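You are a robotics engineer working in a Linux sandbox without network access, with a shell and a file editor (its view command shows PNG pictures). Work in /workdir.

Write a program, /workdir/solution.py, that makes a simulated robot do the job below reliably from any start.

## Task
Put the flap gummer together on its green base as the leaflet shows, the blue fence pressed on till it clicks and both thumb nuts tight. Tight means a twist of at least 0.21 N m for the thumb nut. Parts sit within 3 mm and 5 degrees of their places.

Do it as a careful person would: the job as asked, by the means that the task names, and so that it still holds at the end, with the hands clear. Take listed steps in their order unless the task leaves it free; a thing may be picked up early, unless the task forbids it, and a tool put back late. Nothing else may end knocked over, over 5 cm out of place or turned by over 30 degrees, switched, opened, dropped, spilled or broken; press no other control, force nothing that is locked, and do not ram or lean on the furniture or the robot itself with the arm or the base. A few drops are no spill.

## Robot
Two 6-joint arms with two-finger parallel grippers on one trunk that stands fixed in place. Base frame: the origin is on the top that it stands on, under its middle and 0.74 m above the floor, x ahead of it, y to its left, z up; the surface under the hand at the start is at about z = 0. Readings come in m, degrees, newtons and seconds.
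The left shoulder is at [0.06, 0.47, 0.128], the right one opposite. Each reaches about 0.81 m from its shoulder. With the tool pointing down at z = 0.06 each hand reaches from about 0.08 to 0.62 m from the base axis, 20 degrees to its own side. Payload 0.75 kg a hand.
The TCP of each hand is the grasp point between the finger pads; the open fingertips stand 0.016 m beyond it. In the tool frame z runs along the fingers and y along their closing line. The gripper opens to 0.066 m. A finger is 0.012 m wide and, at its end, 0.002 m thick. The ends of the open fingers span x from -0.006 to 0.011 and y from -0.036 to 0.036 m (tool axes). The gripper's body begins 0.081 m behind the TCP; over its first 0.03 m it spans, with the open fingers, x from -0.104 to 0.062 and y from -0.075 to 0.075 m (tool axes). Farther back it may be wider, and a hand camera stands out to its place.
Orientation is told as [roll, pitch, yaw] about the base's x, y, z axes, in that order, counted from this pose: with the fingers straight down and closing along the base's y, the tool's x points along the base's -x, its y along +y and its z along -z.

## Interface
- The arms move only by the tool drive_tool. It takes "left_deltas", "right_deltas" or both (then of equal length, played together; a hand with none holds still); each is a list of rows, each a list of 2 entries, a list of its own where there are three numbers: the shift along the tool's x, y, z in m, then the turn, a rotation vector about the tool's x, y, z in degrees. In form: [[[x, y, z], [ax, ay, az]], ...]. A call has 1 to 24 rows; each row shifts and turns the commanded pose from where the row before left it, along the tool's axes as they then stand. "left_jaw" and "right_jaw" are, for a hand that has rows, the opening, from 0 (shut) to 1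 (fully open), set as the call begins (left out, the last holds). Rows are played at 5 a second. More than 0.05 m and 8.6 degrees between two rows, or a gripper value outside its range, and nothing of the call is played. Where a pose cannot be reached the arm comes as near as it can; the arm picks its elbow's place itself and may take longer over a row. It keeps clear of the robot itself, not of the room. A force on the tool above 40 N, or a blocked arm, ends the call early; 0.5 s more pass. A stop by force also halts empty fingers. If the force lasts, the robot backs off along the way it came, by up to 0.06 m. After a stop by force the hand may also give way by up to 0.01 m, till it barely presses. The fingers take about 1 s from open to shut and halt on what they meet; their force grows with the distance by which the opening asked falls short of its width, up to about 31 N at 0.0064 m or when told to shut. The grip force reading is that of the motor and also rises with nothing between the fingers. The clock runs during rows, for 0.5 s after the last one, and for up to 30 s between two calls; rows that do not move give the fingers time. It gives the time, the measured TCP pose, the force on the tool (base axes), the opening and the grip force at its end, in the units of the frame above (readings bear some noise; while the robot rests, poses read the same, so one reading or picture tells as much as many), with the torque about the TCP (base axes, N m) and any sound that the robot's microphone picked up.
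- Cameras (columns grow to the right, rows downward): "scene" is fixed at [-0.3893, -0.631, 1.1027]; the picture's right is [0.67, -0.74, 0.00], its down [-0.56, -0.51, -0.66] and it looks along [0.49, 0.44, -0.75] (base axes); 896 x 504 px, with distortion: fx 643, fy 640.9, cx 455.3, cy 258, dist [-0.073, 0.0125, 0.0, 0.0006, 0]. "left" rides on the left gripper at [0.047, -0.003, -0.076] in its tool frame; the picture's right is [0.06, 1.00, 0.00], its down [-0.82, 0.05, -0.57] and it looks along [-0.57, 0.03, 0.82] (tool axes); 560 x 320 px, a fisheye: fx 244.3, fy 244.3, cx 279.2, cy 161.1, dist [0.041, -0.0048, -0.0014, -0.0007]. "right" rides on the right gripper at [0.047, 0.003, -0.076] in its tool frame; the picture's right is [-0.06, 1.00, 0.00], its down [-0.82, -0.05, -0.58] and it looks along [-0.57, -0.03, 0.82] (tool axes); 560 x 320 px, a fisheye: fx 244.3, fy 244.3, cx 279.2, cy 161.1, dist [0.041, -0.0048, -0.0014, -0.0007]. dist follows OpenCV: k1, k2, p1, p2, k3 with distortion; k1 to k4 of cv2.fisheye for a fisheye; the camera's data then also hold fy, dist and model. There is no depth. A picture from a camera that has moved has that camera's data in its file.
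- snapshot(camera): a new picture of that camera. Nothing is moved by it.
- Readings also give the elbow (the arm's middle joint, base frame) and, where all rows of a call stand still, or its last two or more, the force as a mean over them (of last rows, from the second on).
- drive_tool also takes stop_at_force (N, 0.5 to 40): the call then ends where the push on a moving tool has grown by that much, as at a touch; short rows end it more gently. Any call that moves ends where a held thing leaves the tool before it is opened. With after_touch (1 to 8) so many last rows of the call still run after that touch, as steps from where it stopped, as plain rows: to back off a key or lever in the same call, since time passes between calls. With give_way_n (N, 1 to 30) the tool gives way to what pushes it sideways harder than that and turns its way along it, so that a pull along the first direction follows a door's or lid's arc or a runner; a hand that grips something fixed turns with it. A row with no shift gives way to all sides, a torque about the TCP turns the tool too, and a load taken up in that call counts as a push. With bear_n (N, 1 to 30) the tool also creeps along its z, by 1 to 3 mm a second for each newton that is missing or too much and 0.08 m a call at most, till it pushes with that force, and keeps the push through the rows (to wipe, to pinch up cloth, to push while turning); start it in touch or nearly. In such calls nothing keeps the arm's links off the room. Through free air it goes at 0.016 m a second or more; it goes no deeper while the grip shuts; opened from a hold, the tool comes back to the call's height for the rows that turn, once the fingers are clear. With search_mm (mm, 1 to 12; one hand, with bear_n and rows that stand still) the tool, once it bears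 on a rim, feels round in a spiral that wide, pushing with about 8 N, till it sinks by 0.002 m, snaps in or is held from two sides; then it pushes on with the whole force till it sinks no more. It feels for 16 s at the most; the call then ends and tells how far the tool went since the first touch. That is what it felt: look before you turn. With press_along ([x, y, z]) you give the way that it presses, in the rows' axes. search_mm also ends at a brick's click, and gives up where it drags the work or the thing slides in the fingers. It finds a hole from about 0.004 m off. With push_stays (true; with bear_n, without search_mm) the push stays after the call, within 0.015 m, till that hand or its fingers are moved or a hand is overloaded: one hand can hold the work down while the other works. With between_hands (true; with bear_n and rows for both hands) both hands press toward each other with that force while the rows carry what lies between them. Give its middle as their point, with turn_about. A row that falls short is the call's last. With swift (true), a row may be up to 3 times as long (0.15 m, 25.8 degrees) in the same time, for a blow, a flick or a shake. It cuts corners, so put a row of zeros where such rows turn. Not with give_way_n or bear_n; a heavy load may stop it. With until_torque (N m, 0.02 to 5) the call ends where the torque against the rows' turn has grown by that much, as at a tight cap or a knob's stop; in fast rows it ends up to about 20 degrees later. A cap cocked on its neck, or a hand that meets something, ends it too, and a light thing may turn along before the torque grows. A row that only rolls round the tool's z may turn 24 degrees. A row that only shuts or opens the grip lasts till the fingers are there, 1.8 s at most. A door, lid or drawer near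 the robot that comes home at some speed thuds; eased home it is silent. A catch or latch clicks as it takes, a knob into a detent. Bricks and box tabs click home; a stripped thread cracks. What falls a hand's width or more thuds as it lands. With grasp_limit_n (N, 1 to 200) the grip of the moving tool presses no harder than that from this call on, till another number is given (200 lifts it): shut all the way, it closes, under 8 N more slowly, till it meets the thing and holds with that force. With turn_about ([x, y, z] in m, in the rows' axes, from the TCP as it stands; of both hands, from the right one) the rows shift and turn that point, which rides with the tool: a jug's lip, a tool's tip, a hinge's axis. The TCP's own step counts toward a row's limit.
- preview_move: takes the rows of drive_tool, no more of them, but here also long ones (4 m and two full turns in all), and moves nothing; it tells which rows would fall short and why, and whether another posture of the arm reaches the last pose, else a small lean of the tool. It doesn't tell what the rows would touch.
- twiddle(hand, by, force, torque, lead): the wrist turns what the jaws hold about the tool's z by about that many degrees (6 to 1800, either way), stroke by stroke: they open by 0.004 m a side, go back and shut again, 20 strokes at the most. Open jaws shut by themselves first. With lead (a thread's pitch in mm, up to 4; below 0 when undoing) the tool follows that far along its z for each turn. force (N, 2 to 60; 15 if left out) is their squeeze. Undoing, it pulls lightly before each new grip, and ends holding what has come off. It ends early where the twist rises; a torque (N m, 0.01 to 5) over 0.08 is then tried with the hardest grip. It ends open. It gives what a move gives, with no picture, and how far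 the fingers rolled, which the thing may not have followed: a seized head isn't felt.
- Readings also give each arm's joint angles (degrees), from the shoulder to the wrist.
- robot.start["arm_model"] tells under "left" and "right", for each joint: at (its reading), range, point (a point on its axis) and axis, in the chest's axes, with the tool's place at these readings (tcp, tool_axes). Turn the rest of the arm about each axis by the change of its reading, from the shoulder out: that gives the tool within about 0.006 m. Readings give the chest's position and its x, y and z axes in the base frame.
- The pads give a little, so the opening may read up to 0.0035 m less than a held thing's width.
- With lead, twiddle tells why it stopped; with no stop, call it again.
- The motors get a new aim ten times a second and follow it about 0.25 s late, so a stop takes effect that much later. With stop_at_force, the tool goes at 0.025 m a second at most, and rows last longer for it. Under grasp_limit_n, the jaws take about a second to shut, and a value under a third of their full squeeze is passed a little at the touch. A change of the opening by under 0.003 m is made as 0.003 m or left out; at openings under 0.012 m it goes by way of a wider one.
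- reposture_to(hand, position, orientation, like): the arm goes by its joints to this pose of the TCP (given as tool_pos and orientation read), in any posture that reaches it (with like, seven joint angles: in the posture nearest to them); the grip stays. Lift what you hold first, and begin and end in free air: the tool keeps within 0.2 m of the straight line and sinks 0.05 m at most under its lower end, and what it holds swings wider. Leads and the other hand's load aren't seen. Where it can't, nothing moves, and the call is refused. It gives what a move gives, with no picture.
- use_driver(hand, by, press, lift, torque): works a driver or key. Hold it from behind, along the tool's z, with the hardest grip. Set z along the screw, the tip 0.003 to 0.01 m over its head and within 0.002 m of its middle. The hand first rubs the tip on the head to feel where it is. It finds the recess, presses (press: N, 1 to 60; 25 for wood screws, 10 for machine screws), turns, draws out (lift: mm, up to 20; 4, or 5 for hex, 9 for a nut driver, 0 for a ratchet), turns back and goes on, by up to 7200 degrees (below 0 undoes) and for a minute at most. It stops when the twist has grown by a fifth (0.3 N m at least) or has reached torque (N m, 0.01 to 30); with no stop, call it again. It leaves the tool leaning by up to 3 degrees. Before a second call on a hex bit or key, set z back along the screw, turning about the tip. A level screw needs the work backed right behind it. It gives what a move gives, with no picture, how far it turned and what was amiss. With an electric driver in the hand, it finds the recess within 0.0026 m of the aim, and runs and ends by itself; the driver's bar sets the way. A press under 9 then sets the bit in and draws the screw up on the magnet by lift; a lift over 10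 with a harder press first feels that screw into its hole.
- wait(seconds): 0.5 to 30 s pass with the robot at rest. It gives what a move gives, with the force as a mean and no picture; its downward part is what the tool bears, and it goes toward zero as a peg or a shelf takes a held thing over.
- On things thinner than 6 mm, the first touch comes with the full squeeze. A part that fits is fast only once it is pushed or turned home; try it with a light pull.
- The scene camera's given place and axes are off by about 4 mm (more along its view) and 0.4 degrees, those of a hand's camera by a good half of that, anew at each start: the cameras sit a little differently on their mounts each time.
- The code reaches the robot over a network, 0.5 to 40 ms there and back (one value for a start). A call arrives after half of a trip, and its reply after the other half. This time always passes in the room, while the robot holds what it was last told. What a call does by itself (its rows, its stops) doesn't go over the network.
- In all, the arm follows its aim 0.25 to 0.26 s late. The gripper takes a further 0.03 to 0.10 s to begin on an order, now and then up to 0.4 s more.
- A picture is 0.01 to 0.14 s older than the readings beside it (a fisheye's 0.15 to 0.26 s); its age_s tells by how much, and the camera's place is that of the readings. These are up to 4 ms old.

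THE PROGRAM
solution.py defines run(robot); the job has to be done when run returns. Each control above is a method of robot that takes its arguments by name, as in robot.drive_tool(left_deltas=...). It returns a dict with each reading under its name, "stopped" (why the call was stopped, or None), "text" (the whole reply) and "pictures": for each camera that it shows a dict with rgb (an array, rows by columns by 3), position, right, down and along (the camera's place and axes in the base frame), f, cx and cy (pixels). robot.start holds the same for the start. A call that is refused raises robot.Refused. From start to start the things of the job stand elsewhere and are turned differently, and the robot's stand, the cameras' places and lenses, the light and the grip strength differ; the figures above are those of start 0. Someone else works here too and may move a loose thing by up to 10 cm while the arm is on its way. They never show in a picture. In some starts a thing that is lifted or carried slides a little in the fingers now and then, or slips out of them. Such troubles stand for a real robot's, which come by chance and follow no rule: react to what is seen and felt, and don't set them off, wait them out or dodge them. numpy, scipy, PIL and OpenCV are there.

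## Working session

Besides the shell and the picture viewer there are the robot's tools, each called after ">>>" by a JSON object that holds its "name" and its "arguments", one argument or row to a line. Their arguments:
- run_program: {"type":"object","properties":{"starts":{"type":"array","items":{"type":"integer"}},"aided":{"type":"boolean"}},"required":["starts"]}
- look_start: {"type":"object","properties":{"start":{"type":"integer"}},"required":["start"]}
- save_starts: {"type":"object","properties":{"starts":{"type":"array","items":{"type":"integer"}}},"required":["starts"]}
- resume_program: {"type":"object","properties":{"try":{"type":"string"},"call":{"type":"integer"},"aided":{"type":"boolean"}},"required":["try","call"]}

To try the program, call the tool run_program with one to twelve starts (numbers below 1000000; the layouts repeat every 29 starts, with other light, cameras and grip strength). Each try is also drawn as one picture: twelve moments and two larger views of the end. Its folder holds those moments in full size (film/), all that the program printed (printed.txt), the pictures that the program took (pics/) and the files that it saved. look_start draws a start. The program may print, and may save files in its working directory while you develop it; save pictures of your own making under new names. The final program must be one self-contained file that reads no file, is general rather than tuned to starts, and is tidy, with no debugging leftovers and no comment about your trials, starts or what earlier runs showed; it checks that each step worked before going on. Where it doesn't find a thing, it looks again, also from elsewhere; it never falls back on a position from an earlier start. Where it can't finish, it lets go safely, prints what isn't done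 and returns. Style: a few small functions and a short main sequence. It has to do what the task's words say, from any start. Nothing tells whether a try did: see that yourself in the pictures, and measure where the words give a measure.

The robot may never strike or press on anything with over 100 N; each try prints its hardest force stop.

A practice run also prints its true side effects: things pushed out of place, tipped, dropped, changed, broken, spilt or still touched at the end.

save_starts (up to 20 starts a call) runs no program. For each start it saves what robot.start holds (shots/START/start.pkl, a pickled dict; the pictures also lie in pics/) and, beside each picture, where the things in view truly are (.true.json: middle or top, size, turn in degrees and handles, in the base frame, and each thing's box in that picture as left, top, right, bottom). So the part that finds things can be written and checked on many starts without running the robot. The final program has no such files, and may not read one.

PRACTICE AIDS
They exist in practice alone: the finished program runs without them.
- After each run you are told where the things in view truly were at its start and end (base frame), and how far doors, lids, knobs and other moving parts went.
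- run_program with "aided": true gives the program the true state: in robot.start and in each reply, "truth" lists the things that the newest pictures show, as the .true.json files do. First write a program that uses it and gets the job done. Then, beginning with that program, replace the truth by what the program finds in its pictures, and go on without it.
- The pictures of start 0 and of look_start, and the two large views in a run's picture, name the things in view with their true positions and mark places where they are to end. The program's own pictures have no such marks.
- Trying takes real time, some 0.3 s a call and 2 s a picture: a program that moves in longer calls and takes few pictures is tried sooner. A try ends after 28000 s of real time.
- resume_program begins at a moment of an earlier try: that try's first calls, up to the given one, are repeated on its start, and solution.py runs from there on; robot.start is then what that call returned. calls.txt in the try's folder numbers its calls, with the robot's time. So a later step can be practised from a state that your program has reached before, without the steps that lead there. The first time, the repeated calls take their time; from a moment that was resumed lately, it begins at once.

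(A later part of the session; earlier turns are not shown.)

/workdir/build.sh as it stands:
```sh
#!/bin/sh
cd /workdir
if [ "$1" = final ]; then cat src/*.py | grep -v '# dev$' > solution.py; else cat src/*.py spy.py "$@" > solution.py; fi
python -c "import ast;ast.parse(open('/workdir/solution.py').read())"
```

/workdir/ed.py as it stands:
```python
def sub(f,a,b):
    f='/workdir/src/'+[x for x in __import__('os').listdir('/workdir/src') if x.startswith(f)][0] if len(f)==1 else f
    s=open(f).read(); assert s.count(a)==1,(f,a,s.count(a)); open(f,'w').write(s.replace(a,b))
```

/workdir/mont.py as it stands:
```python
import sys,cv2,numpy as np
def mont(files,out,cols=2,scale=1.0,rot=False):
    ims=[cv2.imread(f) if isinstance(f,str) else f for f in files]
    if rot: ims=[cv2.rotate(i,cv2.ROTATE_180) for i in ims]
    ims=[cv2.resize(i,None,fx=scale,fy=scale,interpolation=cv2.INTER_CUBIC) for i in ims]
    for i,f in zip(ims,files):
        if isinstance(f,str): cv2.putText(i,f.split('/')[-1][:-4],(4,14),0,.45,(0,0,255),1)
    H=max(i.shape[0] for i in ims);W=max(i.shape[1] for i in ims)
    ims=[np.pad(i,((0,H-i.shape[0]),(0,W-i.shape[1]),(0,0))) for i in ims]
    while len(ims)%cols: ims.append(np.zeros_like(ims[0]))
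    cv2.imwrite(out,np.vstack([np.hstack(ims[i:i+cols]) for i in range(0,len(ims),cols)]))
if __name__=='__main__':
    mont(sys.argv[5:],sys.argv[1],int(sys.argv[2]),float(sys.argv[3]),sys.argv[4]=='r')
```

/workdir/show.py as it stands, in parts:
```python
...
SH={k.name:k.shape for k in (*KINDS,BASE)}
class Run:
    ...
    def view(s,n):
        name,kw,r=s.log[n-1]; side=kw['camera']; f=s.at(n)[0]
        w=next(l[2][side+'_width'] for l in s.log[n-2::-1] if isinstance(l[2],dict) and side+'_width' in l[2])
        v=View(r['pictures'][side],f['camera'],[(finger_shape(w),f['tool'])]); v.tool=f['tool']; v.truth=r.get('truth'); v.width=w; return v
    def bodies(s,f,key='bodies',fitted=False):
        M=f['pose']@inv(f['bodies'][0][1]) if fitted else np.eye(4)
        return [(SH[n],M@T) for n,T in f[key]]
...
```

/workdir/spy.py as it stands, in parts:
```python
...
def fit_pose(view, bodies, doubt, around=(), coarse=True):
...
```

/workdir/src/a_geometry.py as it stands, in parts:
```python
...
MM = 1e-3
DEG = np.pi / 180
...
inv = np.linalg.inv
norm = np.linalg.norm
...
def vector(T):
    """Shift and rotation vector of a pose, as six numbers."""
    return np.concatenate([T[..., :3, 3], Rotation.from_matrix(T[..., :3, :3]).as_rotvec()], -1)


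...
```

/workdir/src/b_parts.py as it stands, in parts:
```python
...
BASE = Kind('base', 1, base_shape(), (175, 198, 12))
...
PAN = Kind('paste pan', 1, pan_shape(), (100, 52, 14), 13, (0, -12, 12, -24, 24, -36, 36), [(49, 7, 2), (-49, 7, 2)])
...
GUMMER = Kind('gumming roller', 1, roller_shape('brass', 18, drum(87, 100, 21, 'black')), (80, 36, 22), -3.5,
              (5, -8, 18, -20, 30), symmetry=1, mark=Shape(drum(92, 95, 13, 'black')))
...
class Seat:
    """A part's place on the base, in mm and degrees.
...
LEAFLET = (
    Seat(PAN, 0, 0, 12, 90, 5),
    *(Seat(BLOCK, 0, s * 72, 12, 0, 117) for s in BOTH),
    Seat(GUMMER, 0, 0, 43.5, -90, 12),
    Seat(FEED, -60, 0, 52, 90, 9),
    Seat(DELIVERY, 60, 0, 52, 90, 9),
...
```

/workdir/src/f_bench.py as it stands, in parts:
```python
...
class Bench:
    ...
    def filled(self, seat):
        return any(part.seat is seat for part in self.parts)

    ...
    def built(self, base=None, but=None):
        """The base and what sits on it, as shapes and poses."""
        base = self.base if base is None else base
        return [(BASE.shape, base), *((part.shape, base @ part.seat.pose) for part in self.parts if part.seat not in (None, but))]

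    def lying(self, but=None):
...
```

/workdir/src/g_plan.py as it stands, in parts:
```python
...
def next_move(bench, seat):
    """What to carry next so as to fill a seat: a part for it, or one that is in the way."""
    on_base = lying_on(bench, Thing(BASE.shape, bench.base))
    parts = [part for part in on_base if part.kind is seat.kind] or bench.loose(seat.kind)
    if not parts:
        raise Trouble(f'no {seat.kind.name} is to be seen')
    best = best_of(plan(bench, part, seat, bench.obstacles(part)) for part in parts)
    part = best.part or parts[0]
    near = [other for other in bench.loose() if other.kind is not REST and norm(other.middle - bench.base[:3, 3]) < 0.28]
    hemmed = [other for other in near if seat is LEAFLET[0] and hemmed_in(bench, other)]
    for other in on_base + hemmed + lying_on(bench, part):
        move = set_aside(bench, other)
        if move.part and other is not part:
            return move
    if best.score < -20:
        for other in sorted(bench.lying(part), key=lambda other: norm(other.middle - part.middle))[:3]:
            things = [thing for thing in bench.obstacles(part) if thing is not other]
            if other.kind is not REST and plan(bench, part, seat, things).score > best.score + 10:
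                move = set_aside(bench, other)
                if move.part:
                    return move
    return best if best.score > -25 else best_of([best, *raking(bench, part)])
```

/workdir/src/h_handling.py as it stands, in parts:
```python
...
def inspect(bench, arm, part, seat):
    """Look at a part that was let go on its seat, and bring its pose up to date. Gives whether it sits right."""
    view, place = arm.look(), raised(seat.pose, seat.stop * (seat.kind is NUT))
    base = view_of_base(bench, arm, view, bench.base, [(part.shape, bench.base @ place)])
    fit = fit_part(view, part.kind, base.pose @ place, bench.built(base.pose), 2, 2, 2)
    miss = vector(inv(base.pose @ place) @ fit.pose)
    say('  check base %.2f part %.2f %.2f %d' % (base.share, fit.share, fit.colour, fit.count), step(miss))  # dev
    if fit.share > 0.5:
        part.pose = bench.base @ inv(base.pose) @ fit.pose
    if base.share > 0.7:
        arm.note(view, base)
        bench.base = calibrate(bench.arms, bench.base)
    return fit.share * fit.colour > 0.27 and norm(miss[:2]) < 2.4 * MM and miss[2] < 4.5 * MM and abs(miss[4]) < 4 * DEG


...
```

View /workdir/v/a.png

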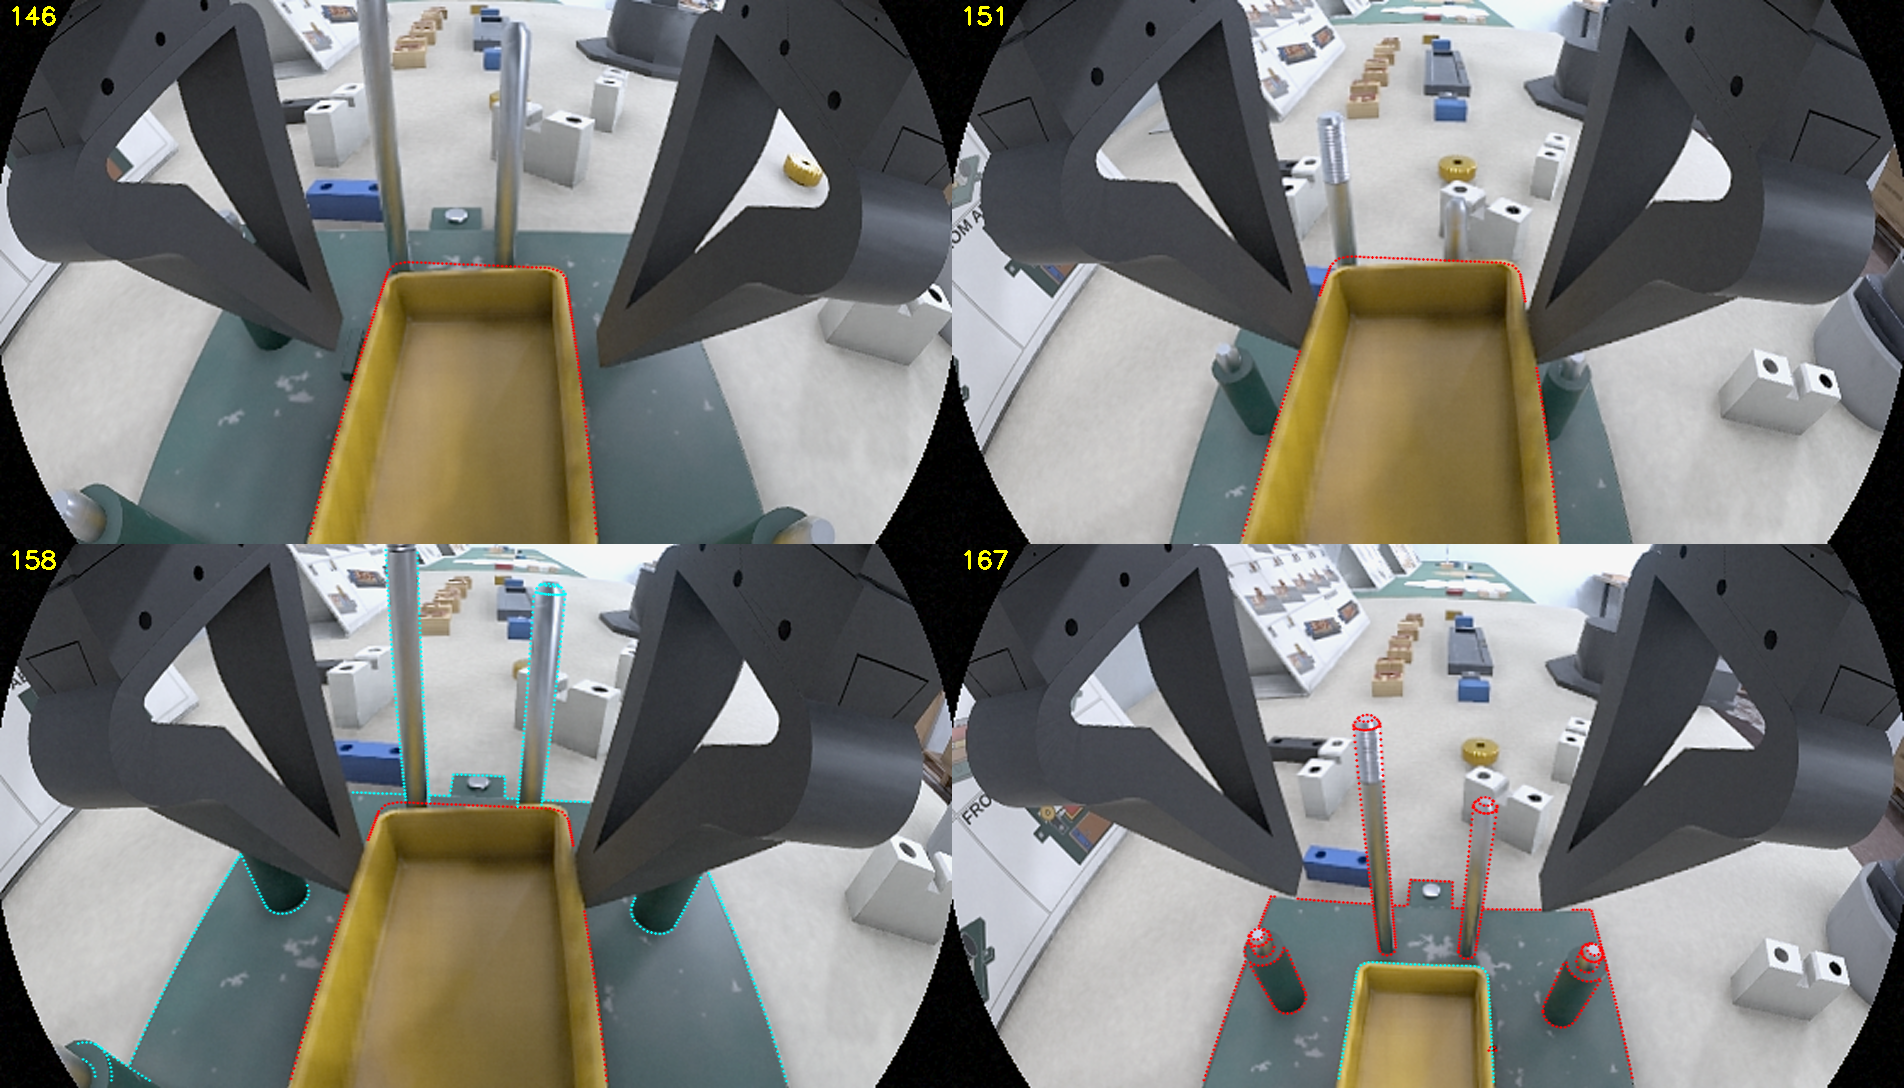

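```bash
cd /workdir && grep -h 'check base' runs/037_start65/printed.txt | sed -n 5,6p; grep -h 'check base' runs/037_start60/printed.txt | sed -n 5,6p; n=$(grep -h 'check base' runs/037_start65/printed.txt | sed -n 5,6p | awk '{print $1}'); m=$(grep -h 'check base' runs/037_start60/printed.txt | sed -n 5,6p | awk '{print $1}'); python show.py 037_start65 $n 037_start60 $m
```

```text
 299   check base 0.85 part 0.67 0.76 154 [-0.1 -1.1 3.8 | 0.4 -4.2 -0.8]
 301   check base 0.82 part 0.97 0.79 191 [-0.7 -0.6 -1.2 | -0.4 -0.2 -0.1]
 244   check base 0.87 part 0.67 0.72 156 [0.7 -0.4 3.6 | 0.4 -4.0 -0.8]
 246   check base 0.81 part 0.78 0.74 159 [1.0 -0.1 3.1 | 0.1 -3.1 -0.5]
```

View /workdir/v/a.png

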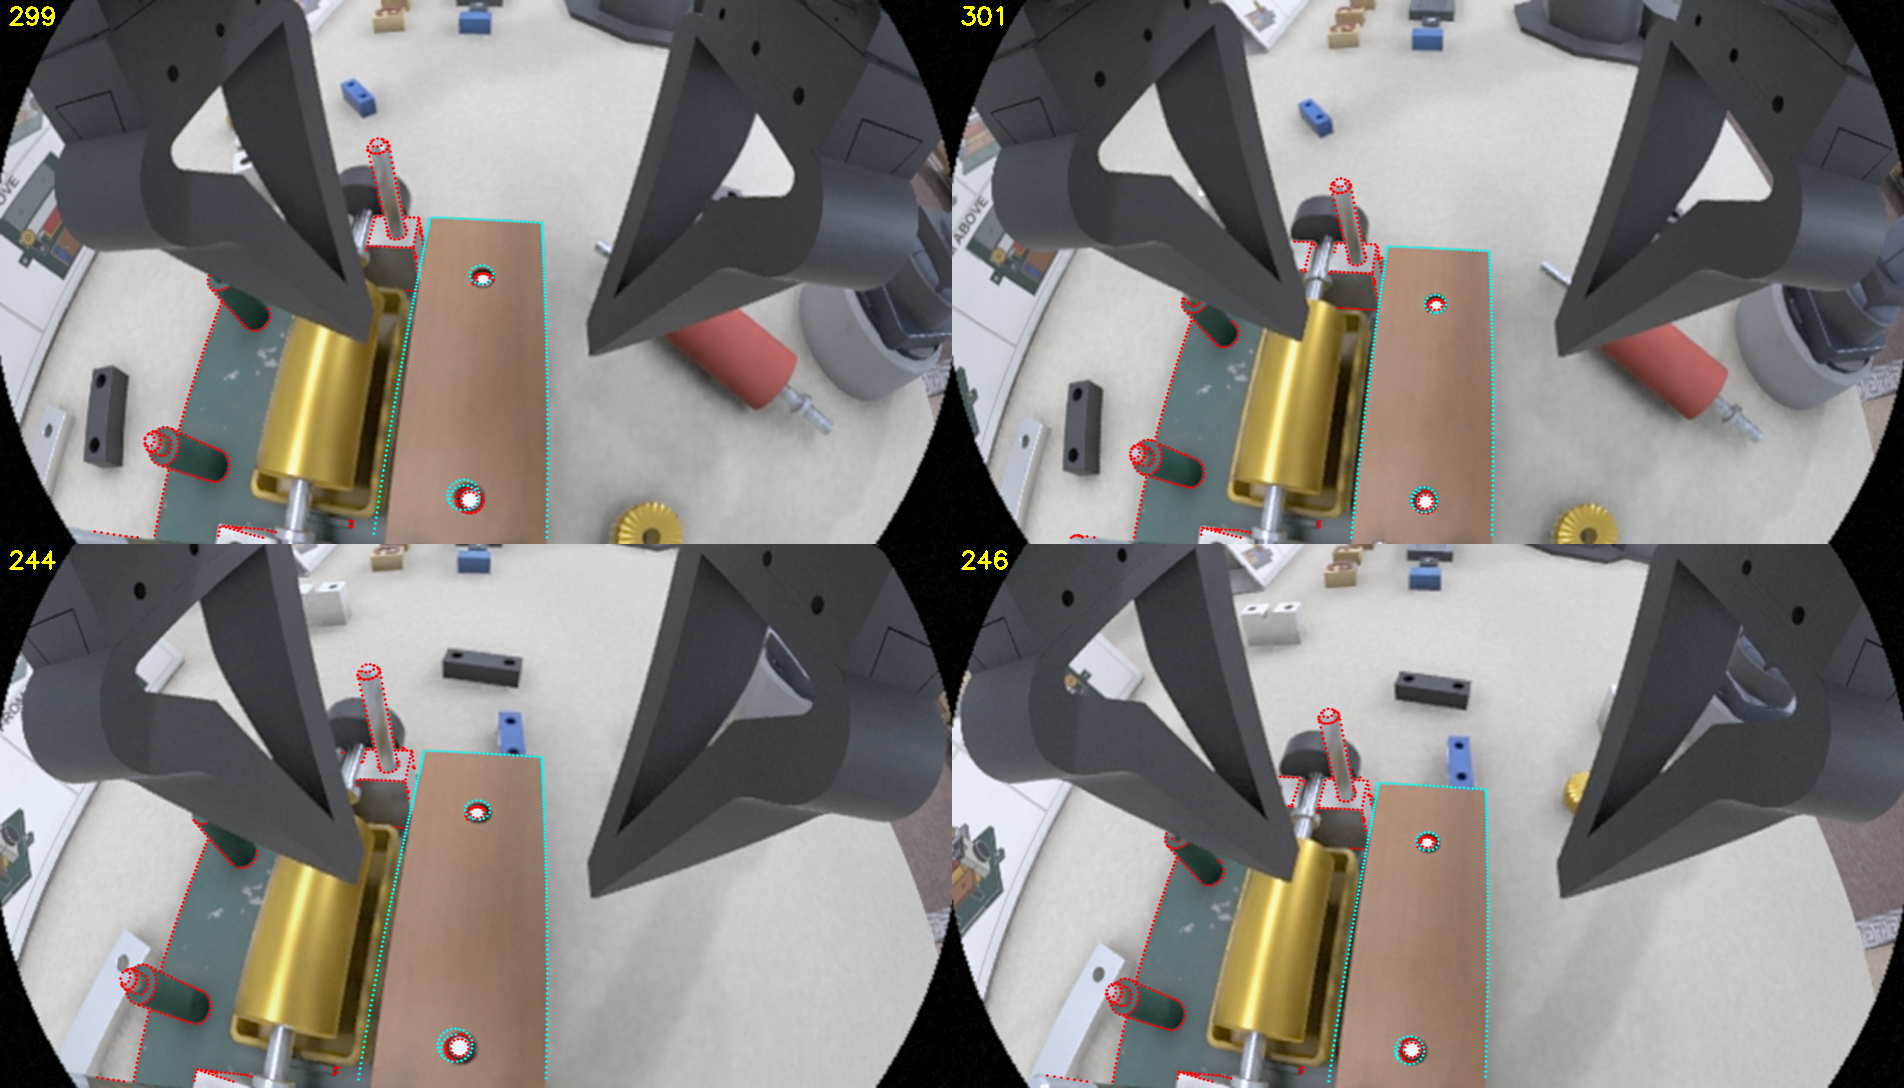

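```bash
cd /workdir && cat dev.py | head -30; cat > ti.py <<'E'
from show import *
import glob,collections
D=collections.defaultdict(list)
for d in sorted(glob.glob('runs/037*')+glob.glob('runs/034*')):
    R=Run(d[5:])
    for f in R.fits:
        if f['who']==['fit_part','inspect'] and f['bodies'][0][0] in ('feed board','delivery board','gumming roller','rubber roller','bearing block','paste pan'):
            v=R.view(f['n']); T=f['bodies'][0][1]
            g=fit_pose(v,R.bodies(f),f['doubt'],[(SH[n],X) for n,X in f['around'] if n!='paste pan'],True)
            a,b=(vector(inv(T)@X)*[1e3,1e3,1e3,57.3,57.3,57.3] for X in (f['pose'],g.pose))
            D[f['bodies'][0][0]].append([f['share'],np.hypot(*a[:2]),a[2],a[4],g.share,np.hypot(*b[:2]),b[2],b[4]])
np.set_printoptions(precision=2,suppress=True,linewidth=200)
for k,v in D.items():
    print(k,len(v)); print(np.percentile(v,[0,10,50,90,100],axis=0))
E
python ti.py
```

```text
"""development helpers"""
import sys,pickle,cv2,numpy as np,glob,json,time
sys.path.insert(0,'/workdir')
from mont import mont
np.set_printoptions(precision=3,suppress=True,linewidth=170)
G={'say':lambda *a:0,'brief':lambda *a:0,'checkpoint':lambda *a:0}
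for f in sorted(glob.glob('/workdir/src/[a-y]_*.py')):
    exec(compile(open(f).read(),f,'exec'),G)
globals().update({k:v for k,v in G.items() if not k.startswith('__')})
def draw(v,items,k=3,crop=None,around=(),im=None,rot=True):
    im=cv2.resize((200*v.image[...,::-1].clip(0,1.35)**.7).astype(np.uint8),None,fx=k,fy=k,interpolation=cv2.INTER_CUBIC)
    uv=Edges(v,items,around,gap=2,most=3000).pixels if items else []
    for p in (np.array(uv)+.5)*k-.5: cv2.circle(im,tuple((p*16).round().astype(int)),12 if k>1.5 else 6,(0,0,255),-1,cv2.LINE_AA,4)
    if crop is not None and len(uv):
        lo=(np.maximum(uv.min(0)-crop,0)*k).astype(int); hi=((uv.max(0)+crop)*k).astype(int); im=im[lo[1]:hi[1],lo[0]:hi[0]]
    return cv2.rotate(im,cv2.ROTATE_180) if rot else im
def tool(r,h):
    T=np.eye(4);T[:3,:3]=Rotation.from_euler('xyz',r[h+'_orientation'],degrees=True).as_matrix();T[:3,3]=r[h+'_tool_pos'];return T@DOWN
def campose(p):
    u,_,v=np.linalg.svd(np.array([p['right'],p['down'],p['along']]).T); T=np.eye(4); T[:3,:3]=u@v; T[:3,3]=p['position']; return T
SV=[0,1,6,12,18,19,20,24,25,13,15,22]
def survey(s): return [l for l in pickle.load(open(f'/workdir/runs/008_start{s}/log.pkl','rb')) if 'pic' in l]
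def start(s): return pickle.load(open(f'/workdir/shots/{s%29}/start.pkl','rb'))
class Fake:
    def __init__(s,st): s.start=st
    def snapshot(s,camera): return {'pictures':{camera:s.pic}}
def replay(arm,l):
    arm.take(l['r']); arm.robot.pic=l['pic']; return arm.look()
KN={k.name:k for k in KINDS}
def true_pose(t):
paste pan 14
[[ 1.    0.21 -0.34 -1.23  1.    0.21 -0.34 -1.23]
 [ 1.    0.35 -0.28 -1.07  1.    0.35 -0.28 -1.07]
 [ 1.    0.59 -0.   -0.47  1.    0.59 -0.   -0.47]
 [ 1.    0.94  0.58  0.33  1.    0.94  0.58  0.33]
 [ 1.    1.17  1.59  0.54  1.    1.17  1.59  0.54]]
bearing block 54
[[ 0.58  0.14 -1.05 -1.18  0.58  0.14 -1.05 -1.18]
 [ 0.68  0.26 -0.27 -0.3   0.68  0.26 -0.27 -0.3 ]
 [ 0.79  0.65  0.49  0.19  0.79  0.65  0.49  0.19]
 [ 0.9   1.1   1.47  1.22  0.9   1.1   1.47  1.22]
 [ 0.97  2.29  2.8   1.97  0.97  2.29  2.8   1.97]]
gumming roller 14
[[ 0.72  0.26 -0.98 -0.06  0.49  0.31 -2.89 -0.79]
 [ 0.78  0.34 -0.75 -0.03  0.5   0.4  -2.3  -0.73]
 [ 0.82  0.57 -0.26  0.1   0.58  0.9  -1.1  -0.53]
 [ 0.86  1.45 -0.04  0.38  0.72  2.23  0.3   0.5 ]
 [ 0.88  1.94  0.13  0.6   0.81  6.48  1.59  1.36]]
feed board 16
[[ 0.65  0.37 -1.57 -4.24  0.93  0.28 -1.81 -0.24]
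 [ 0.66  0.59 -0.9  -4.    0.95  0.35 -1.66 -0.21]
 [ 0.74  0.83  2.28 -2.78  0.97  0.52 -1.16  0.07]
 [ 0.96  1.34  3.7   0.04  0.98  0.91 -0.43  0.15]
 [ 0.98  1.47  3.86  0.4   0.99  1.39  0.5   0.4 ]]
delivery board 14
[[ 0.98  0.13 -0.12 -0.39  0.97  0.18 -0.31 -0.39]
 [ 0.98  0.24 -0.06 -0.07  0.98  0.27 -0.28 -0.2 ]
 [ 0.99  0.57  0.16  0.24  0.99  0.57  0.    0.11]
 [ 1.    1.17  0.72  0.53  1.    1.17  0.61  0.35]
 [ 1.    1.52  1.02  0.8   1.    1.52  0.78  0.51]]
rubber roller 13
[[ 0.35  0.16 -0.11 -0.42  0.59  0.16 -0.27 -0.86]
 [ 0.49  0.39 -0.08 -0.09  0.67  0.21 -0.08 -0.75]
 [ 0.63  0.77  0.43  0.13  0.89  0.63  0.29  0.2 ]
 [ 0.72  1.64  1.41  0.54  0.95  1.28  0.79  0.53]
 [ 0.76  1.79  2.52  0.98  0.96  1.4   0.98  0.71]]
```

```bash
cd /workdir && python - <<'E'
from ed import sub
sub('f','''        """The base and what sits on it, as shapes and poses."""
        base = self.base if base is None else base
        return [(BASE.shape, base), *((part.shape, base @ part.seat.pose) for part in self.parts if part.seat not in (None, but))]
''','''        """The base and what sits on it, as shapes and poses; not the pan once it lies in the roller's shade."""
        base, seats = self.base if base is None else base, [seat for seat in LEAFLET if self.filled(seat) and seat is not but]
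        shaded = any(seat.kind is GUMMER for seat in seats)
        return [(BASE.shape, base), *((seat.kind.shape, base @ seat.pose) for seat in seats[shaded:])]
''')
sub('h','''    return fit.share * fit.colour > 0.27 and norm(miss[:2]) < 2.4 * MM and miss[2] < 4.5 * MM and abs(miss[4]) < 4 * DEG
''','''    down = miss[2] < (1.2 if part.kind is PAN else 3) * MM and abs(miss[4]) < 3.5 * DEG
    return fit.share * fit.colour ** 0.5 > 0.3 and norm(miss[:2]) < 2.4 * MM and down
''')
sub('g','''        if move.part and other is not part:
''','''        if move.part and (other is not part or part.kind is PAN):
''')
sub('b','Seat(GUMMER, 0, 0, 43.5, -90, 12)','Seat(GUMMER, 0, 0.4, 43.5, -90, 12)')
E
awk '$1>=243 && $1<=275' runs/037_start69/printed.txt | cut -c1-200; grep -n 'does not reach' -B3 -A2 runs/037_start69/printed.txt | cut -c1-200
```

```text
 243    base 0.82 583 [0.9 0.2 3.8 | 0.0 -0.2 0.3]
 243   check base 0.82 part 0.80 0.80 90 [-0.9 0.2 -0.1 | 0.1 0.8 0.8]
 243 MOVE gumming roller left score -2.1 seat grip [10.2 0.0 12.5 | 0.0 13.0 0.0] from [65.5 275.0 18.1 | 0.2 2.0 -9.5] to [313.5 52.3 43.5 | 0.0 0.0 -89.7]
 248    follow 0.85 0.89 222 [0.8 0.6 0.3 | -2.7 -6.5 0.3]
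 251 MOVE gumming roller left score -6.3 relay grip [5.6 0.0 14.3 | 31.3 0.0 177.3] from [66.4 275.5 18.3 | -0.4 -4.5 -9.1] to [442.7 508.4 18.1 | 0.0 0.0 151.9]
 254    follow 0.93 0.86 131 [-5.7 -0.1 -3.2 | -0.6 -0.3 -0.2]
 256    follow 0.95 0.84 174 [3.8 0.4 2.7 | 0.9 2.7 -0.3]
 258    follow 0.96 0.83 228 [0.6 -0.2 1.7 | 2.7 -0.7 0.2]
 258       trim [ 0.    0.    0.   -0.   -0.51  0.18] [ 0.9 -1.5 -0.4 -0.1]
 259       trim [ 0.    0.    0.    0.05 -0.03 -0.12] [ 0.2 -0.  -0.1  0.1]
 260    grasp miss [-0.2 -0.7 0.3 | -0.2 0.9 0.0]
 261    width 35.3 [0.6 0.0 -0.5 | -0.0 1.2 0.0]
 263    held 0.81 184 [0.2 0.2 -1.6 | -0.1 1.9 0.0]
 266    held 0.83 182 [0.2 0.2 -1.2 | -0.0 2.0 0.0]
 268    lowered -1 [1.7 1.5 -2.4 | 0.4 -0.3 -0.1] F [0.1, 0.5, 0.9] 
 269    lowered -4 [0.2 0.8 -2.6 | 0.2 -0.1 0.1] F [-5.3, -0.9, 2.9] 
 270    lowered -6 [-0.8 -0.0 -2.8 | 0.1 0.2 0.2] F [-3.4, -0.9, 8.8] 
 272    opened [0.3 0.3 -0.0 | -0.1 0.1 0.2] 0.2
 274 MOVE gumming roller left score -0.0 seat grip [8.0 0.0 12.5 | 0.0 0.0 0.0] from [443.0 507.7 17.0 | 0.0 -0.0 152.1] to [313.5 52.3 43.5 | 0.0 0.0 -89.7]
139- 243   check base 0.82 part 0.80 0.80 90 [-0.9 0.2 -0.1 | 0.1 0.8 0.8]
140- 243 MOVE gumming roller left score -2.1 seat grip [10.2 0.0 12.5 | 0.0 13.0 0.0] from [65.5 275.0 18.1 | 0.2 2.0 -9.5] to [313.5 52.3 43.5 | 0.0 0.0 -89.7]
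141- 248    follow 0.85 0.89 222 [0.8 0.6 0.3 | -2.7 -6.5 0.3]
142:the left arm does not reach
143- 251 MOVE gumming roller left score -6.3 relay grip [5.6 0.0 14.3 | 31.3 0.0 177.3] from [66.4 275.5 18.3 | -0.4 -4.5 -9.1] to [442.7 508.4 18.1 | 0.0 0.0 151.9]
144- 254    follow 0.93 0.86 131 [-5.7 -0.1 -3.2 | -0.6 -0.3 -0.2]
```

```bash
cd /workdir && ./build.sh
```

```text
(no output)
```

>>> {"name": "run_program", "arguments": {
  "starts": [70,71,72,77,79,80,82,83,84,85,86],
  "aided": true
}}

```text
start 70: the program ran to its end; ended at 1453 s after 892 calls; force stops 0; side effects: none; picture: runs/038_start70/film.png
truly, at the start (base frame, m): paste pan middle [0.343, 0.196, 0.011], turned -174.0 degrees; bearing block middle [0.292, -0.341, 0.018], turned -19.0 degrees; bearing block middle [0.426, -0.082, 0.018], turned 137.0 degrees; bearing block middle [0.226, -0.174, 0.018], turned 151.0 degrees; bearing block middle [0.176, -0.324, 0.018], turned -6.0 degrees; gumming roller middle [0.213, 0.296, 0.022], turned 8.0 degrees; rubber roller middle [0.54, 0.35, 0.018], turned -106.0 degrees; feed board middle [0.375, 0.441, 0.01], turned -107.0 degrees; delivery board middle [0.478, 0.404, 0.005], turned -86.0 degrees; bearing cap middle [0.401, 0.056, 0.008], turned -149.0 degrees; bearing cap middle [0.354, -0.352, 0.008], turned 149.0 degrees; tie bar middle [0.428, 0.189, 0.005], turned -89.0 degrees; paper fence middle [0.318, -0.184, 0.008], turned -97.0 degrees; thumb nut middle [0.473, -0.372, 0.008], turned -5.0 degrees; thumb nut middle [0.373, -0.236, 0.008], turned -89.0 degrees; leaflet middle [0.582, -0.029, 0.133], turned -93.0 degrees
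truly, at the end (base frame, m): paste pan middle [0.262, 0.0, 0.023], turned -90.0 degrees; bearing block middle [0.262, 0.072, 0.067], turned 90.0 degrees; bearing block middle [0.262, 0.072, 0.03], turned 90.0 degrees; bearing block middle [0.262, -0.072, 0.067], turned -90.0 degrees; bearing block middle [0.262, -0.072, 0.03], turned 90.0 degrees; gumming roller middle [0.262, -0.009, 0.044], turned -90.0 degrees; rubber roller middle [0.262, -0.001, 0.08], turned -90.0 degrees; feed board middle [0.203, -0.001, 0.062], turned -90.0 degrees; delivery board middle [0.322, 0.0, 0.057], turned -90.0 degrees; bearing cap middle [0.262, 0.072, 0.093], turned -90.0 degrees; bearing cap middle [0.262, -0.072, 0.093], turned 90.0 degrees; tie bar middle [0.281, 0.0, 0.106], turned -90.0 degrees; paper fence middle [0.203, 0.057, 0.07], turned 90.0 degrees; thumb nut middle [0.281, -0.072, 0.118], turned -131.0 degrees; thumb nut middle [0.281, 0.072, 0.118], turned -37.0 degrees; letter g block middle [0.327, -0.425, 0.012], turned -83.0 degrees
 | -0.0 -0.0 0.0] aim [-2.9 0.9 1.7 | -0.4 -0.2 0.0]
 863 !! drive_tool F [0.3, 3.1, 1.8] {'stopped': 'stopped in row 19 (right hand): the torque grew by the amount asked; the commanded pose is now the measured one', 'stopped in row 19 (right hand)': 'the torque grew by the amount asked; the commanded pose is now the measured one'}
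 864   stroke 84.0 0.25 0.029 True
 865    opened [-0.1 -0.4 0.1 | 0.1 0.0 0.4] 0.0
 870 MOVE tighten nut right score 0 turn
 875    base 0.81 678 [-0.4 -0.2 -0.1 | 0.1 0.2 -0.0]
 875    nut 0.79 [0.2 0.6 1.1 | -0.0 0.0 -0.0] aim [-0.9 -2.3 27.0 | 0.2 0.7 0.0]
 877    base 0.87 660 [-0.3 -0.1 -0.1 | 0.2 0.1 -0.2]
 877    nut 0.81 [0.3 0.6 0.8 | -0.0 0.0 -0.0] aim [-0.5 -1.0 18.5 | 0.1 0.1 0.0]
 879    base 0.89 597 [-0.1 -0.1 -0.1 | 0.2 0.3 -0.1]
 879    nut 0.76 [-0.3 0.3 0.1 | 0.0 -0.0 -0.0] aim [-0.1 -0.3 0.2 | 0.1 0.1 0.0]
 885   twists [0.19 0.16 0.29 0.32 0.47] idle 0.06 w 0.029  33.2
 886    opened [-1.0 -0.3 0.2 | 0.1 -0.2 0.9] 0.1
                                                                                                                                                                                                                                                                                                                                                                                                                                                                                                                                                                                                                                                                                                                                                                                                                                                                                                                                                                                                                                                                                                                                                                                                                                                                                                                                                                                                                                                                                                                                                            cpu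 151 calls 892

start 71: the program ran to its end; ended at 1527 s after 930 calls; force stops 0; side effects: none; picture: runs/038_start71/film.png
truly, at the start (base frame, m): paste pan middle [0.289, 0.502, 0.011], turned 97.0 degrees; bearing block middle [0.109, -0.112, 0.018], turned -64.0 degrees; bearing block middle [0.116, 0.075, 0.018], turned 73.0 degrees; bearing block middle [0.498, 0.061, 0.018], turned -50.0 degrees; bearing block middle [0.345, -0.126, 0.018], turned 118.0 degrees; gumming roller middle [0.105, 0.207, 0.019], turned 117.0 degrees; rubber roller middle [0.412, 0.183, 0.018], turned -77.0 degrees; feed board middle [0.446, 0.406, 0.01], turned -58.0 degrees; delivery board middle [0.598, 0.436, 0.005], turned 64.0 degrees; bearing cap middle [0.472, -0.195, 0.008], turned 81.0 degrees; bearing cap middle [0.487, -0.292, 0.008], turned -98.0 degrees; tie bar middle [0.452, 0.191, 0.005], turned -62.0 degrees; paper fence middle [0.217, -0.252, 0.008], turned 41.0 degrees; thumb nut middle [0.464, -0.021, 0.008], turned 119.0 degrees; thumb nut middle [0.406, -0.321, 0.008], turned -57.0 degrees; roller rest middle [0.282, 0.335, 0.018], turned -90.0 degrees
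truly, at the end (base frame, m): paste pan middle [0.312, 0.049, 0.023], turned 90.0 degrees; bearing block middle [0.312, 0.122, 0.067], turned -91.0 degrees; bearing block middle [0.312, 0.122, 0.03], turned -90.0 degrees; bearing block middle [0.312, -0.022, 0.067], turned 91.0 degrees; bearing block middle [0.312, -0.022, 0.03], turned -89.0 degrees; gumming roller middle [0.312, 0.041, 0.044], turned -90.0 degrees; rubber roller middle [0.312, 0.05, 0.08], turned -90.0 degrees; feed board middle [0.252, 0.05, 0.062], turned -90.0 degrees; delivery board middle [0.372, 0.05, 0.057], turned 90.0 degrees; bearing cap middle [0.313, 0.122, 0.093], turned -91.0 degrees; bearing cap middle [0.313, -0.022, 0.093], turned 90.0 degrees; tie bar middle [0.331, 0.05, 0.106], turned -90.0 degrees; paper fence middle [0.252, 0.108, 0.07], turned -90.0 degrees; thumb nut middle [0.331, -0.022, 0.118], turned 25.0 degrees; thumb nut middle [0.331, 0.122, 0.118], turned 21.0 degrees; letter g block middle [0.377, -0.375, 0.012], turned -83.0 degrees
 0.0 -0.0 -0.0] aim [-0.8 -1.7 -2.8 | 0.2 0.6 0.0]
 902 !! drive_tool F [-0.9, -1.7, 0.4] {'stopped': 'stopped in row 17 (right hand): the torque grew by the amount asked; the commanded pose is now the measured one', 'stopped in row 17 (right hand)': 'the torque grew by the amount asked; the commanded pose is now the measured one'}
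 903   stroke 53.0 0.01 0.0299 True
 904    opened [0.7 -0.6 0.0 | 0.1 0.2 0.4] 0.0
 909 MOVE tighten nut right score 0 turn
 914    base 0.78 587 [0.9 -0.2 0.1 | -0.1 -0.3 -0.1]
 914    nut 0.73 [0.3 0.5 0.5 | -0.0 0.0 -0.0] aim [-1.8 -2.5 23.9 | 0.3 0.4 0.0]
 916    base 0.78 573 [0.2 -0.2 0.0 | -0.1 -0.3 -0.1]
 916    nut 0.79 [0.1 0.2 -0.1 | -0.0 -0.0 -0.0] aim [-2.0 -0.1 20.0 | -0.1 -0.1 0.0]
 918    base 0.75 496 [0.4 -0.7 0.1 | -0.0 -0.3 -0.1]
 918    nut 0.73 [-0.1 0.3 -0.3 | -0.0 0.0 -0.0] aim [0.1 0.4 0.7 | -0.1 -0.2 0.0]
 923   twists [0.24 0.29 0.32 0.36] idle 0.05 w 0.03  33.3
 924    opened [-1.4 0.8 -0.3 | -0.3 -0.1 0.6] 0.1
                                                                                                                                                                                                                                                                                                                                                                                                                                                                                                                                                                                                                                                                                                                                                                                                                                                                                                                                                                                                                                                                                                                                                                                                                                                                                                                                                                                                                                                                                                                                                            cpu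 158 calls 930

start 72: the program ran to its end; ended at 1573 s after 933 calls; force stops 0; side effects: none; picture: runs/038_start72/film.png
truly, at the start (base frame, m): paste pan middle [0.123, 0.103, 0.011], turned 105.0 degrees; bearing block middle [0.508, -0.026, 0.018], turned 17.0 degrees; bearing block middle [0.393, -0.29, 0.018], turned -148.0 degrees; bearing block middle [0.3, -0.27, 0.018], turned -83.0 degrees; bearing block middle [0.485, -0.153, 0.018], turned -55.0 degrees; gumming roller middle [0.149, 0.305, 0.019], turned -96.0 degrees; rubber roller middle [0.618, 0.243, 0.018], turned -173.0 degrees; feed board middle [0.307, 0.466, 0.01], turned -66.0 degrees; delivery board middle [0.538, 0.355, 0.005], turned 29.0 degrees; bearing cap middle [0.367, -0.362, 0.008], turned 67.0 degrees; bearing cap middle [0.278, -0.192, 0.008], turned 171.0 degrees; tie bar middle [0.436, 0.162, 0.005], turned -66.0 degrees; paper fence middle [0.099, -0.132, 0.008], turned 130.0 degrees; thumb nut middle [0.361, -0.208, 0.008], turned -19.0 degrees; thumb nut middle [0.17, -0.068, 0.008], turned 108.0 degrees; roller rest middle [0.282, 0.285, 0.018], turned -90.0 degrees
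truly, at the end (base frame, m): paste pan middle [0.313, -0.001, 0.023], turned 90.0 degrees; bearing block middle [0.313, -0.072, 0.067], turned 90.0 degrees; bearing block middle [0.312, 0.072, 0.03], turned -90.0 degrees; bearing block middle [0.312, -0.072, 0.03], turned -90.0 degrees; bearing block middle [0.311, 0.072, 0.067], turned 91.0 degrees; gumming roller middle [0.312, -0.008, 0.044], turned -90.0 degrees; rubber roller middle [0.312, 0.0, 0.08], turned -89.0 degrees; feed board middle [0.252, 0.0, 0.062], turned -90.0 degrees; delivery board middle [0.372, 0.0, 0.057], turned 90.0 degrees; bearing cap middle [0.312, -0.072, 0.093], turned -90.0 degrees; bearing cap middle [0.312, 0.072, 0.093], turned -90.0 degrees; tie bar middle [0.331, 0.0, 0.106], turned 90.0 degrees; paper fence middle [0.252, 0.058, 0.07], turned 90.0 degrees; thumb nut middle [0.331, -0.072, 0.118], turned 50.0 degrees; thumb nut middle [0.331, 0.072, 0.118], turned -40.0 degrees; letter g block middle [0.377, -0.425, 0.012], turned -83.0 degrees
 0.4 1.3 | -0.0 0.0 -0.0] aim [-2.8 0.6 -1.1 | -0.0 -0.4 0.0]
 905 !! drive_tool F [0.6, 0.9, 0.8] {'stopped': 'stopped in row 19 (right hand): the torque grew by the amount asked; the commanded pose is now the measured one', 'stopped in row 19 (right hand)': 'the torque grew by the amount asked; the commanded pose is now the measured one'}
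 906   stroke 84.0 0.21 0.03 True
 907    opened [0.8 -0.9 0.1 | 0.3 0.2 0.1] 0.1
 912 MOVE tighten nut right score 0 turn
 917    base 0.83 670 [-0.7 0.1 0.1 | 0.0 -0.0 0.0]
 917    nut 0.76 [0.0 0.3 0.4 | -0.0 0.0 -0.0] aim [-2.6 -1.6 27.9 | 0.3 0.5 0.0]
 919    base 0.88 647 [-0.7 0.1 0.1 | 0.1 -0.1 0.0]
 919    nut 0.79 [0.1 0.2 0.4 | -0.0 -0.0 -0.0] aim [-1.2 -0.5 19.8 | -0.1 0.1 -0.0]
 921    base 0.83 581 [-0.5 0.0 0.1 | 0.2 -0.0 0.1]
 921    nut 0.71 [-0.3 0.0 -0.1 | -0.0 -0.0 -0.0] aim [-1.2 -0.0 0.1 | -0.0 0.1 -0.0]
 925   twists [0.24 0.38 0.42] idle 0.06 w 0.0292  33.0
 926    opened [-0.2 -0.2 -0.0 | 0.1 -0.1 0.1] 0.0
                                                                                                                                                                                                                                                                                                                                                                                                                                                                                                                                                                                                                                                                                                                                                                                                                                                                                                                                                                                                                                                                                                                                                                                                                                                                                                                                                                                                                                                                                                                                                            cpu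 161 calls 933

start 77: the program ran to its end; ended at 1588 s after 933 calls; force stops 0; side effects: none; picture: runs/038_start77/film.png
truly, at the start (base frame, m): paste pan middle [0.407, 0.288, 0.011], turned -79.0 degrees; bearing block middle [0.142, 0.049, 0.018], turned 74.0 degrees; bearing block middle [0.148, -0.316, 0.018], turned -52.0 degrees; bearing block middle [0.368, -0.111, 0.018], turned -121.0 degrees; bearing block middle [0.569, -0.223, 0.018], turned -61.0 degrees; gumming roller middle [0.179, 0.269, 0.023], turned 179.0 degrees; rubber roller middle [0.352, 0.051, 0.03], turned -173.0 degrees; feed board middle [0.399, 0.522, 0.01], turned -1.0 degrees; delivery board middle [0.651, 0.409, 0.005], turned -40.0 degrees; bearing cap middle [0.262, -0.247, 0.008], turned -120.0 degrees; bearing cap middle [0.226, -0.116, 0.008], turned 127.0 degrees; tie bar middle [0.478, 0.232, 0.005], turned -91.0 degrees; paper fence middle [0.39, -0.282, 0.008], turned 132.0 degrees; thumb nut middle [0.444, -0.064, 0.008], turned -140.0 degrees; thumb nut middle [0.291, -0.137, 0.008], turned -17.0 degrees; roller rest middle [0.253, 0.285, 0.018], turned -87.0 degrees
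truly, at the end (base frame, m): paste pan middle [0.311, 0.05, 0.023], turned -90.0 degrees; bearing block middle [0.313, 0.121, 0.03], turned -90.0 degrees; bearing block middle [0.312, 0.122, 0.067], turned 90.0 degrees; bearing block middle [0.313, -0.022, 0.03], turned 90.0 degrees; bearing block middle [0.313, -0.022, 0.067], turned -90.0 degrees; gumming roller middle [0.312, 0.041, 0.044], turned -90.0 degrees; rubber roller middle [0.313, 0.049, 0.08], turned -90.0 degrees; feed board middle [0.253, 0.049, 0.062], turned -90.0 degrees; delivery board middle [0.373, 0.049, 0.057], turned -90.0 degrees; bearing cap middle [0.313, -0.023, 0.093], turned 90.0 degrees; bearing cap middle [0.312, 0.122, 0.093], turned -91.0 degrees; tie bar middle [0.331, 0.049, 0.106], turned -90.0 degrees; paper fence middle [0.253, 0.107, 0.07], turned -90.0 degrees; thumb nut middle [0.331, 0.122, 0.118], turned -152.0 degrees; thumb nut middle [0.331, -0.022, 0.118], turned 52.0 degrees; letter g block middle [0.377, -0.375, 0.012], turned -83.0 degrees
 aim [-1.0 -1.4 32.2 | -0.3 -0.2 0.0]
 898    base 0.87 641 [0.8 0.3 0.1 | 0.2 -0.0 -0.1]
 898    nut 0.82 [0.1 0.7 0.8 | -0.0 -0.0 -0.0] aim [0.0 0.7 18.7 | -0.0 -0.3 0.0]
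 900    base 0.85 574 [0.6 -0.1 0.4 | 0.1 -0.0 -0.1]
 900    nut 0.71 [-0.1 0.6 0.4 | -0.0 -0.0 0.0] aim [-1.0 -0.8 1.9 | -0.0 0.1 -0.0]
 907   twists [0.18 0.21 0.19 0.13 0.06] idle 0.04 w 0.0302 slip 22.5
 908    opened [-0.5 0.6 -0.7 | -0.1 -0.2 0.2] 0.1
 912 MOVE tighten nut right score 0 turn
 917    base 0.88 686 [0.9 0.7 0.3 | 0.1 -0.0 0.0]
 917    nut 0.79 [0.1 0.6 1.2 | -0.0 0.0 0.0] aim [-0.9 -1.1 23.3 | 0.1 0.4 0.0]
 919    base 0.88 655 [0.9 0.1 0.3 | 0.1 -0.1 -0.0]
 919    nut 0.80 [-0.1 0.5 0.6 | -0.0 -0.0 0.0] aim [-1.1 0.6 19.1 | -0.1 0.1 -0.0]
 921    base 0.86 579 [0.5 -0.2 0.2 | 0.1 -0.0 -0.1]
 921    nut 0.76 [-0.3 0.5 0.2 | -0.0 -0.0 0.0] aim [-1.2 0.7 0.8 | -0.1 0.1 -0.0]
 926   twists [0.26 0.34 0.37] idle 0.05 w 0.0294  22.9
 927    opened [-0.8 0.4 1.0 | -0.0 -0.2 1.0] 0.0
                                                                                                                                                                                                                                                                                                                                                                                                                                                                                                                                                                                                                                                                                                                                                                                                                                                                                                                                                                                                                                                                                                                                                                                                                                                                                                                                                                                                                                                                                                                                                            cpu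 164 calls 933

start 79: the program did not end by itself; ended at 123 s after 91 calls; force stops 0; side effects: none; picture: runs/038_start79/film.png
truly, at the start (base frame, m): paste pan middle [0.41, 0.311, 0.011], turned -93.0 degrees; bearing block middle [0.188, -0.034, 0.018], turned 49.0 degrees; bearing block middle [0.213, -0.269, 0.018], turned 20.0 degrees; bearing block middle [0.116, 0.005, 0.018], turned -178.0 degrees; bearing block middle [0.327, -0.274, 0.018], turned 95.0 degrees; gumming roller middle [0.141, 0.159, 0.019], turned -152.0 degrees; rubber roller middle [0.609, 0.427, 0.018], turned -81.0 degrees; feed board middle [0.448, 0.52, 0.01], turned 89.0 degrees; delivery board middle [0.535, 0.437, 0.005], turned 87.0 degrees; bearing cap middle [0.279, 0.201, 0.008], turned -133.0 degrees; bearing cap middle [0.327, -0.155, 0.008], turned -82.0 degrees; tie bar middle [0.483, 0.165, 0.005], turned -85.0 degrees; paper fence middle [0.428, -0.092, 0.008], turned -76.0 degrees; thumb nut middle [0.409, -0.223, 0.008], turned -140.0 degrees; thumb nut middle [0.127, -0.09, 0.008], turned -76.0 degrees; roller rest middle [0.282, 0.335, 0.018], turned -90.0 degrees
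truly, at the end (base frame, m): paste pan middle [0.41, 0.311, 0.011], turned -93.0 degrees; bearing block middle [0.188, -0.034, 0.018], turned 49.0 degrees; bearing block middle [0.213, -0.269, 0.018], turned 20.0 degrees; bearing block middle [0.116, 0.005, 0.018], turned -178.0 degrees; bearing block middle [0.327, -0.274, 0.018], turned 95.0 degrees; gumming roller middle [0.141, 0.159, 0.019], turned -152.0 degrees; rubber roller middle [0.609, 0.427, 0.018], turned -81.0 degrees; feed board middle [0.448, 0.52, 0.01], turned 89.0 degrees; delivery board middle [0.535, 0.437, 0.005], turned 87.0 degrees; bearing cap middle [0.279, 0.201, 0.008], turned -133.0 degrees; bearing cap middle [0.327, -0.155, 0.008], turned -82.0 degrees; tie bar middle [0.483, 0.165, 0.005], turned -85.0 degrees; paper fence middle [0.428, -0.092, 0.008], turned -76.0 degrees; thumb nut middle [0.409, -0.223, 0.008], turned -140.0 degrees; thumb nut middle [0.127, -0.09, 0.008], turned -76.0 degrees; letter g block middle [0.377, -0.375, 0.012], turned -83.0 degrees

start 80: the program ran to its end; ended at 1447 s after 872 calls; force stops 0; side effects: none; picture: runs/038_start80/film.png
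truly, at the start (base frame, m): paste pan middle [0.396, 0.34, 0.011], turned -88.0 degrees; bearing block middle [0.118, 0.214, 0.018], turned -48.0 degrees; bearing block middle [0.239, -0.045, 0.018], turned -51.0 degrees; bearing block middle [0.319, -0.114, 0.018], turned 19.0 degrees; bearing block middle [0.458, -0.096, 0.018], turned -168.0 degrees; gumming roller middle [0.147, 0.319, 0.019], turned -7.0 degrees; rubber roller middle [0.44, 0.37, 0.018], turned -88.0 degrees; feed board middle [0.401, 0.56, 0.01], turned -81.0 degrees; delivery board middle [0.591, 0.472, 0.005], turned -170.0 degrees; bearing cap middle [0.45, 0.123, 0.008], turned -122.0 degrees; bearing cap middle [0.443, -0.03, 0.008], turned 86.0 degrees; tie bar middle [0.492, 0.33, 0.005], turned -89.0 degrees; paper fence middle [0.447, -0.196, 0.008], turned 65.0 degrees; thumb nut middle [0.066, 0.078, 0.008], turned 138.0 degrees; thumb nut middle [0.378, -0.099, 0.008], turned 163.0 degrees; roller rest middle [0.282, 0.435, 0.018], turned -90.0 degrees
truly, at the end (base frame, m): paste pan middle [0.312, 0.149, 0.023], turned 90.0 degrees; bearing block middle [0.313, 0.222, 0.03], turned 90.0 degrees; bearing block middle [0.313, 0.078, 0.03], turned 90.0 degrees; bearing block middle [0.312, 0.222, 0.067], turned -90.0 degrees; bearing block middle [0.312, 0.077, 0.067], turned 90.0 degrees; gumming roller middle [0.313, 0.14, 0.044], turned -90.0 degrees; rubber roller middle [0.312, 0.148, 0.08], turned -90.0 degrees; feed board middle [0.252, 0.149, 0.062], turned -90.0 degrees; delivery board middle [0.372, 0.15, 0.057], turned -90.0 degrees; bearing cap middle [0.312, 0.222, 0.093], turned -90.0 degrees; bearing cap middle [0.312, 0.077, 0.093], turned -90.0 degrees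; tie bar middle [0.331, 0.15, 0.106], turned -90.0 degrees; paper fence middle [0.252, 0.207, 0.07], turned -90.0 degrees; thumb nut middle [0.331, 0.078, 0.118], turned 162.0 degrees; thumb nut middle [0.331, 0.222, 0.118], turned -125.0 degrees; letter e block middle [0.377, -0.405, 0.012], turned -92.0 degrees
-0.0 0.1 -0.0] aim [-2.4 1.0 0.4 | -0.2 -0.1 0.0]
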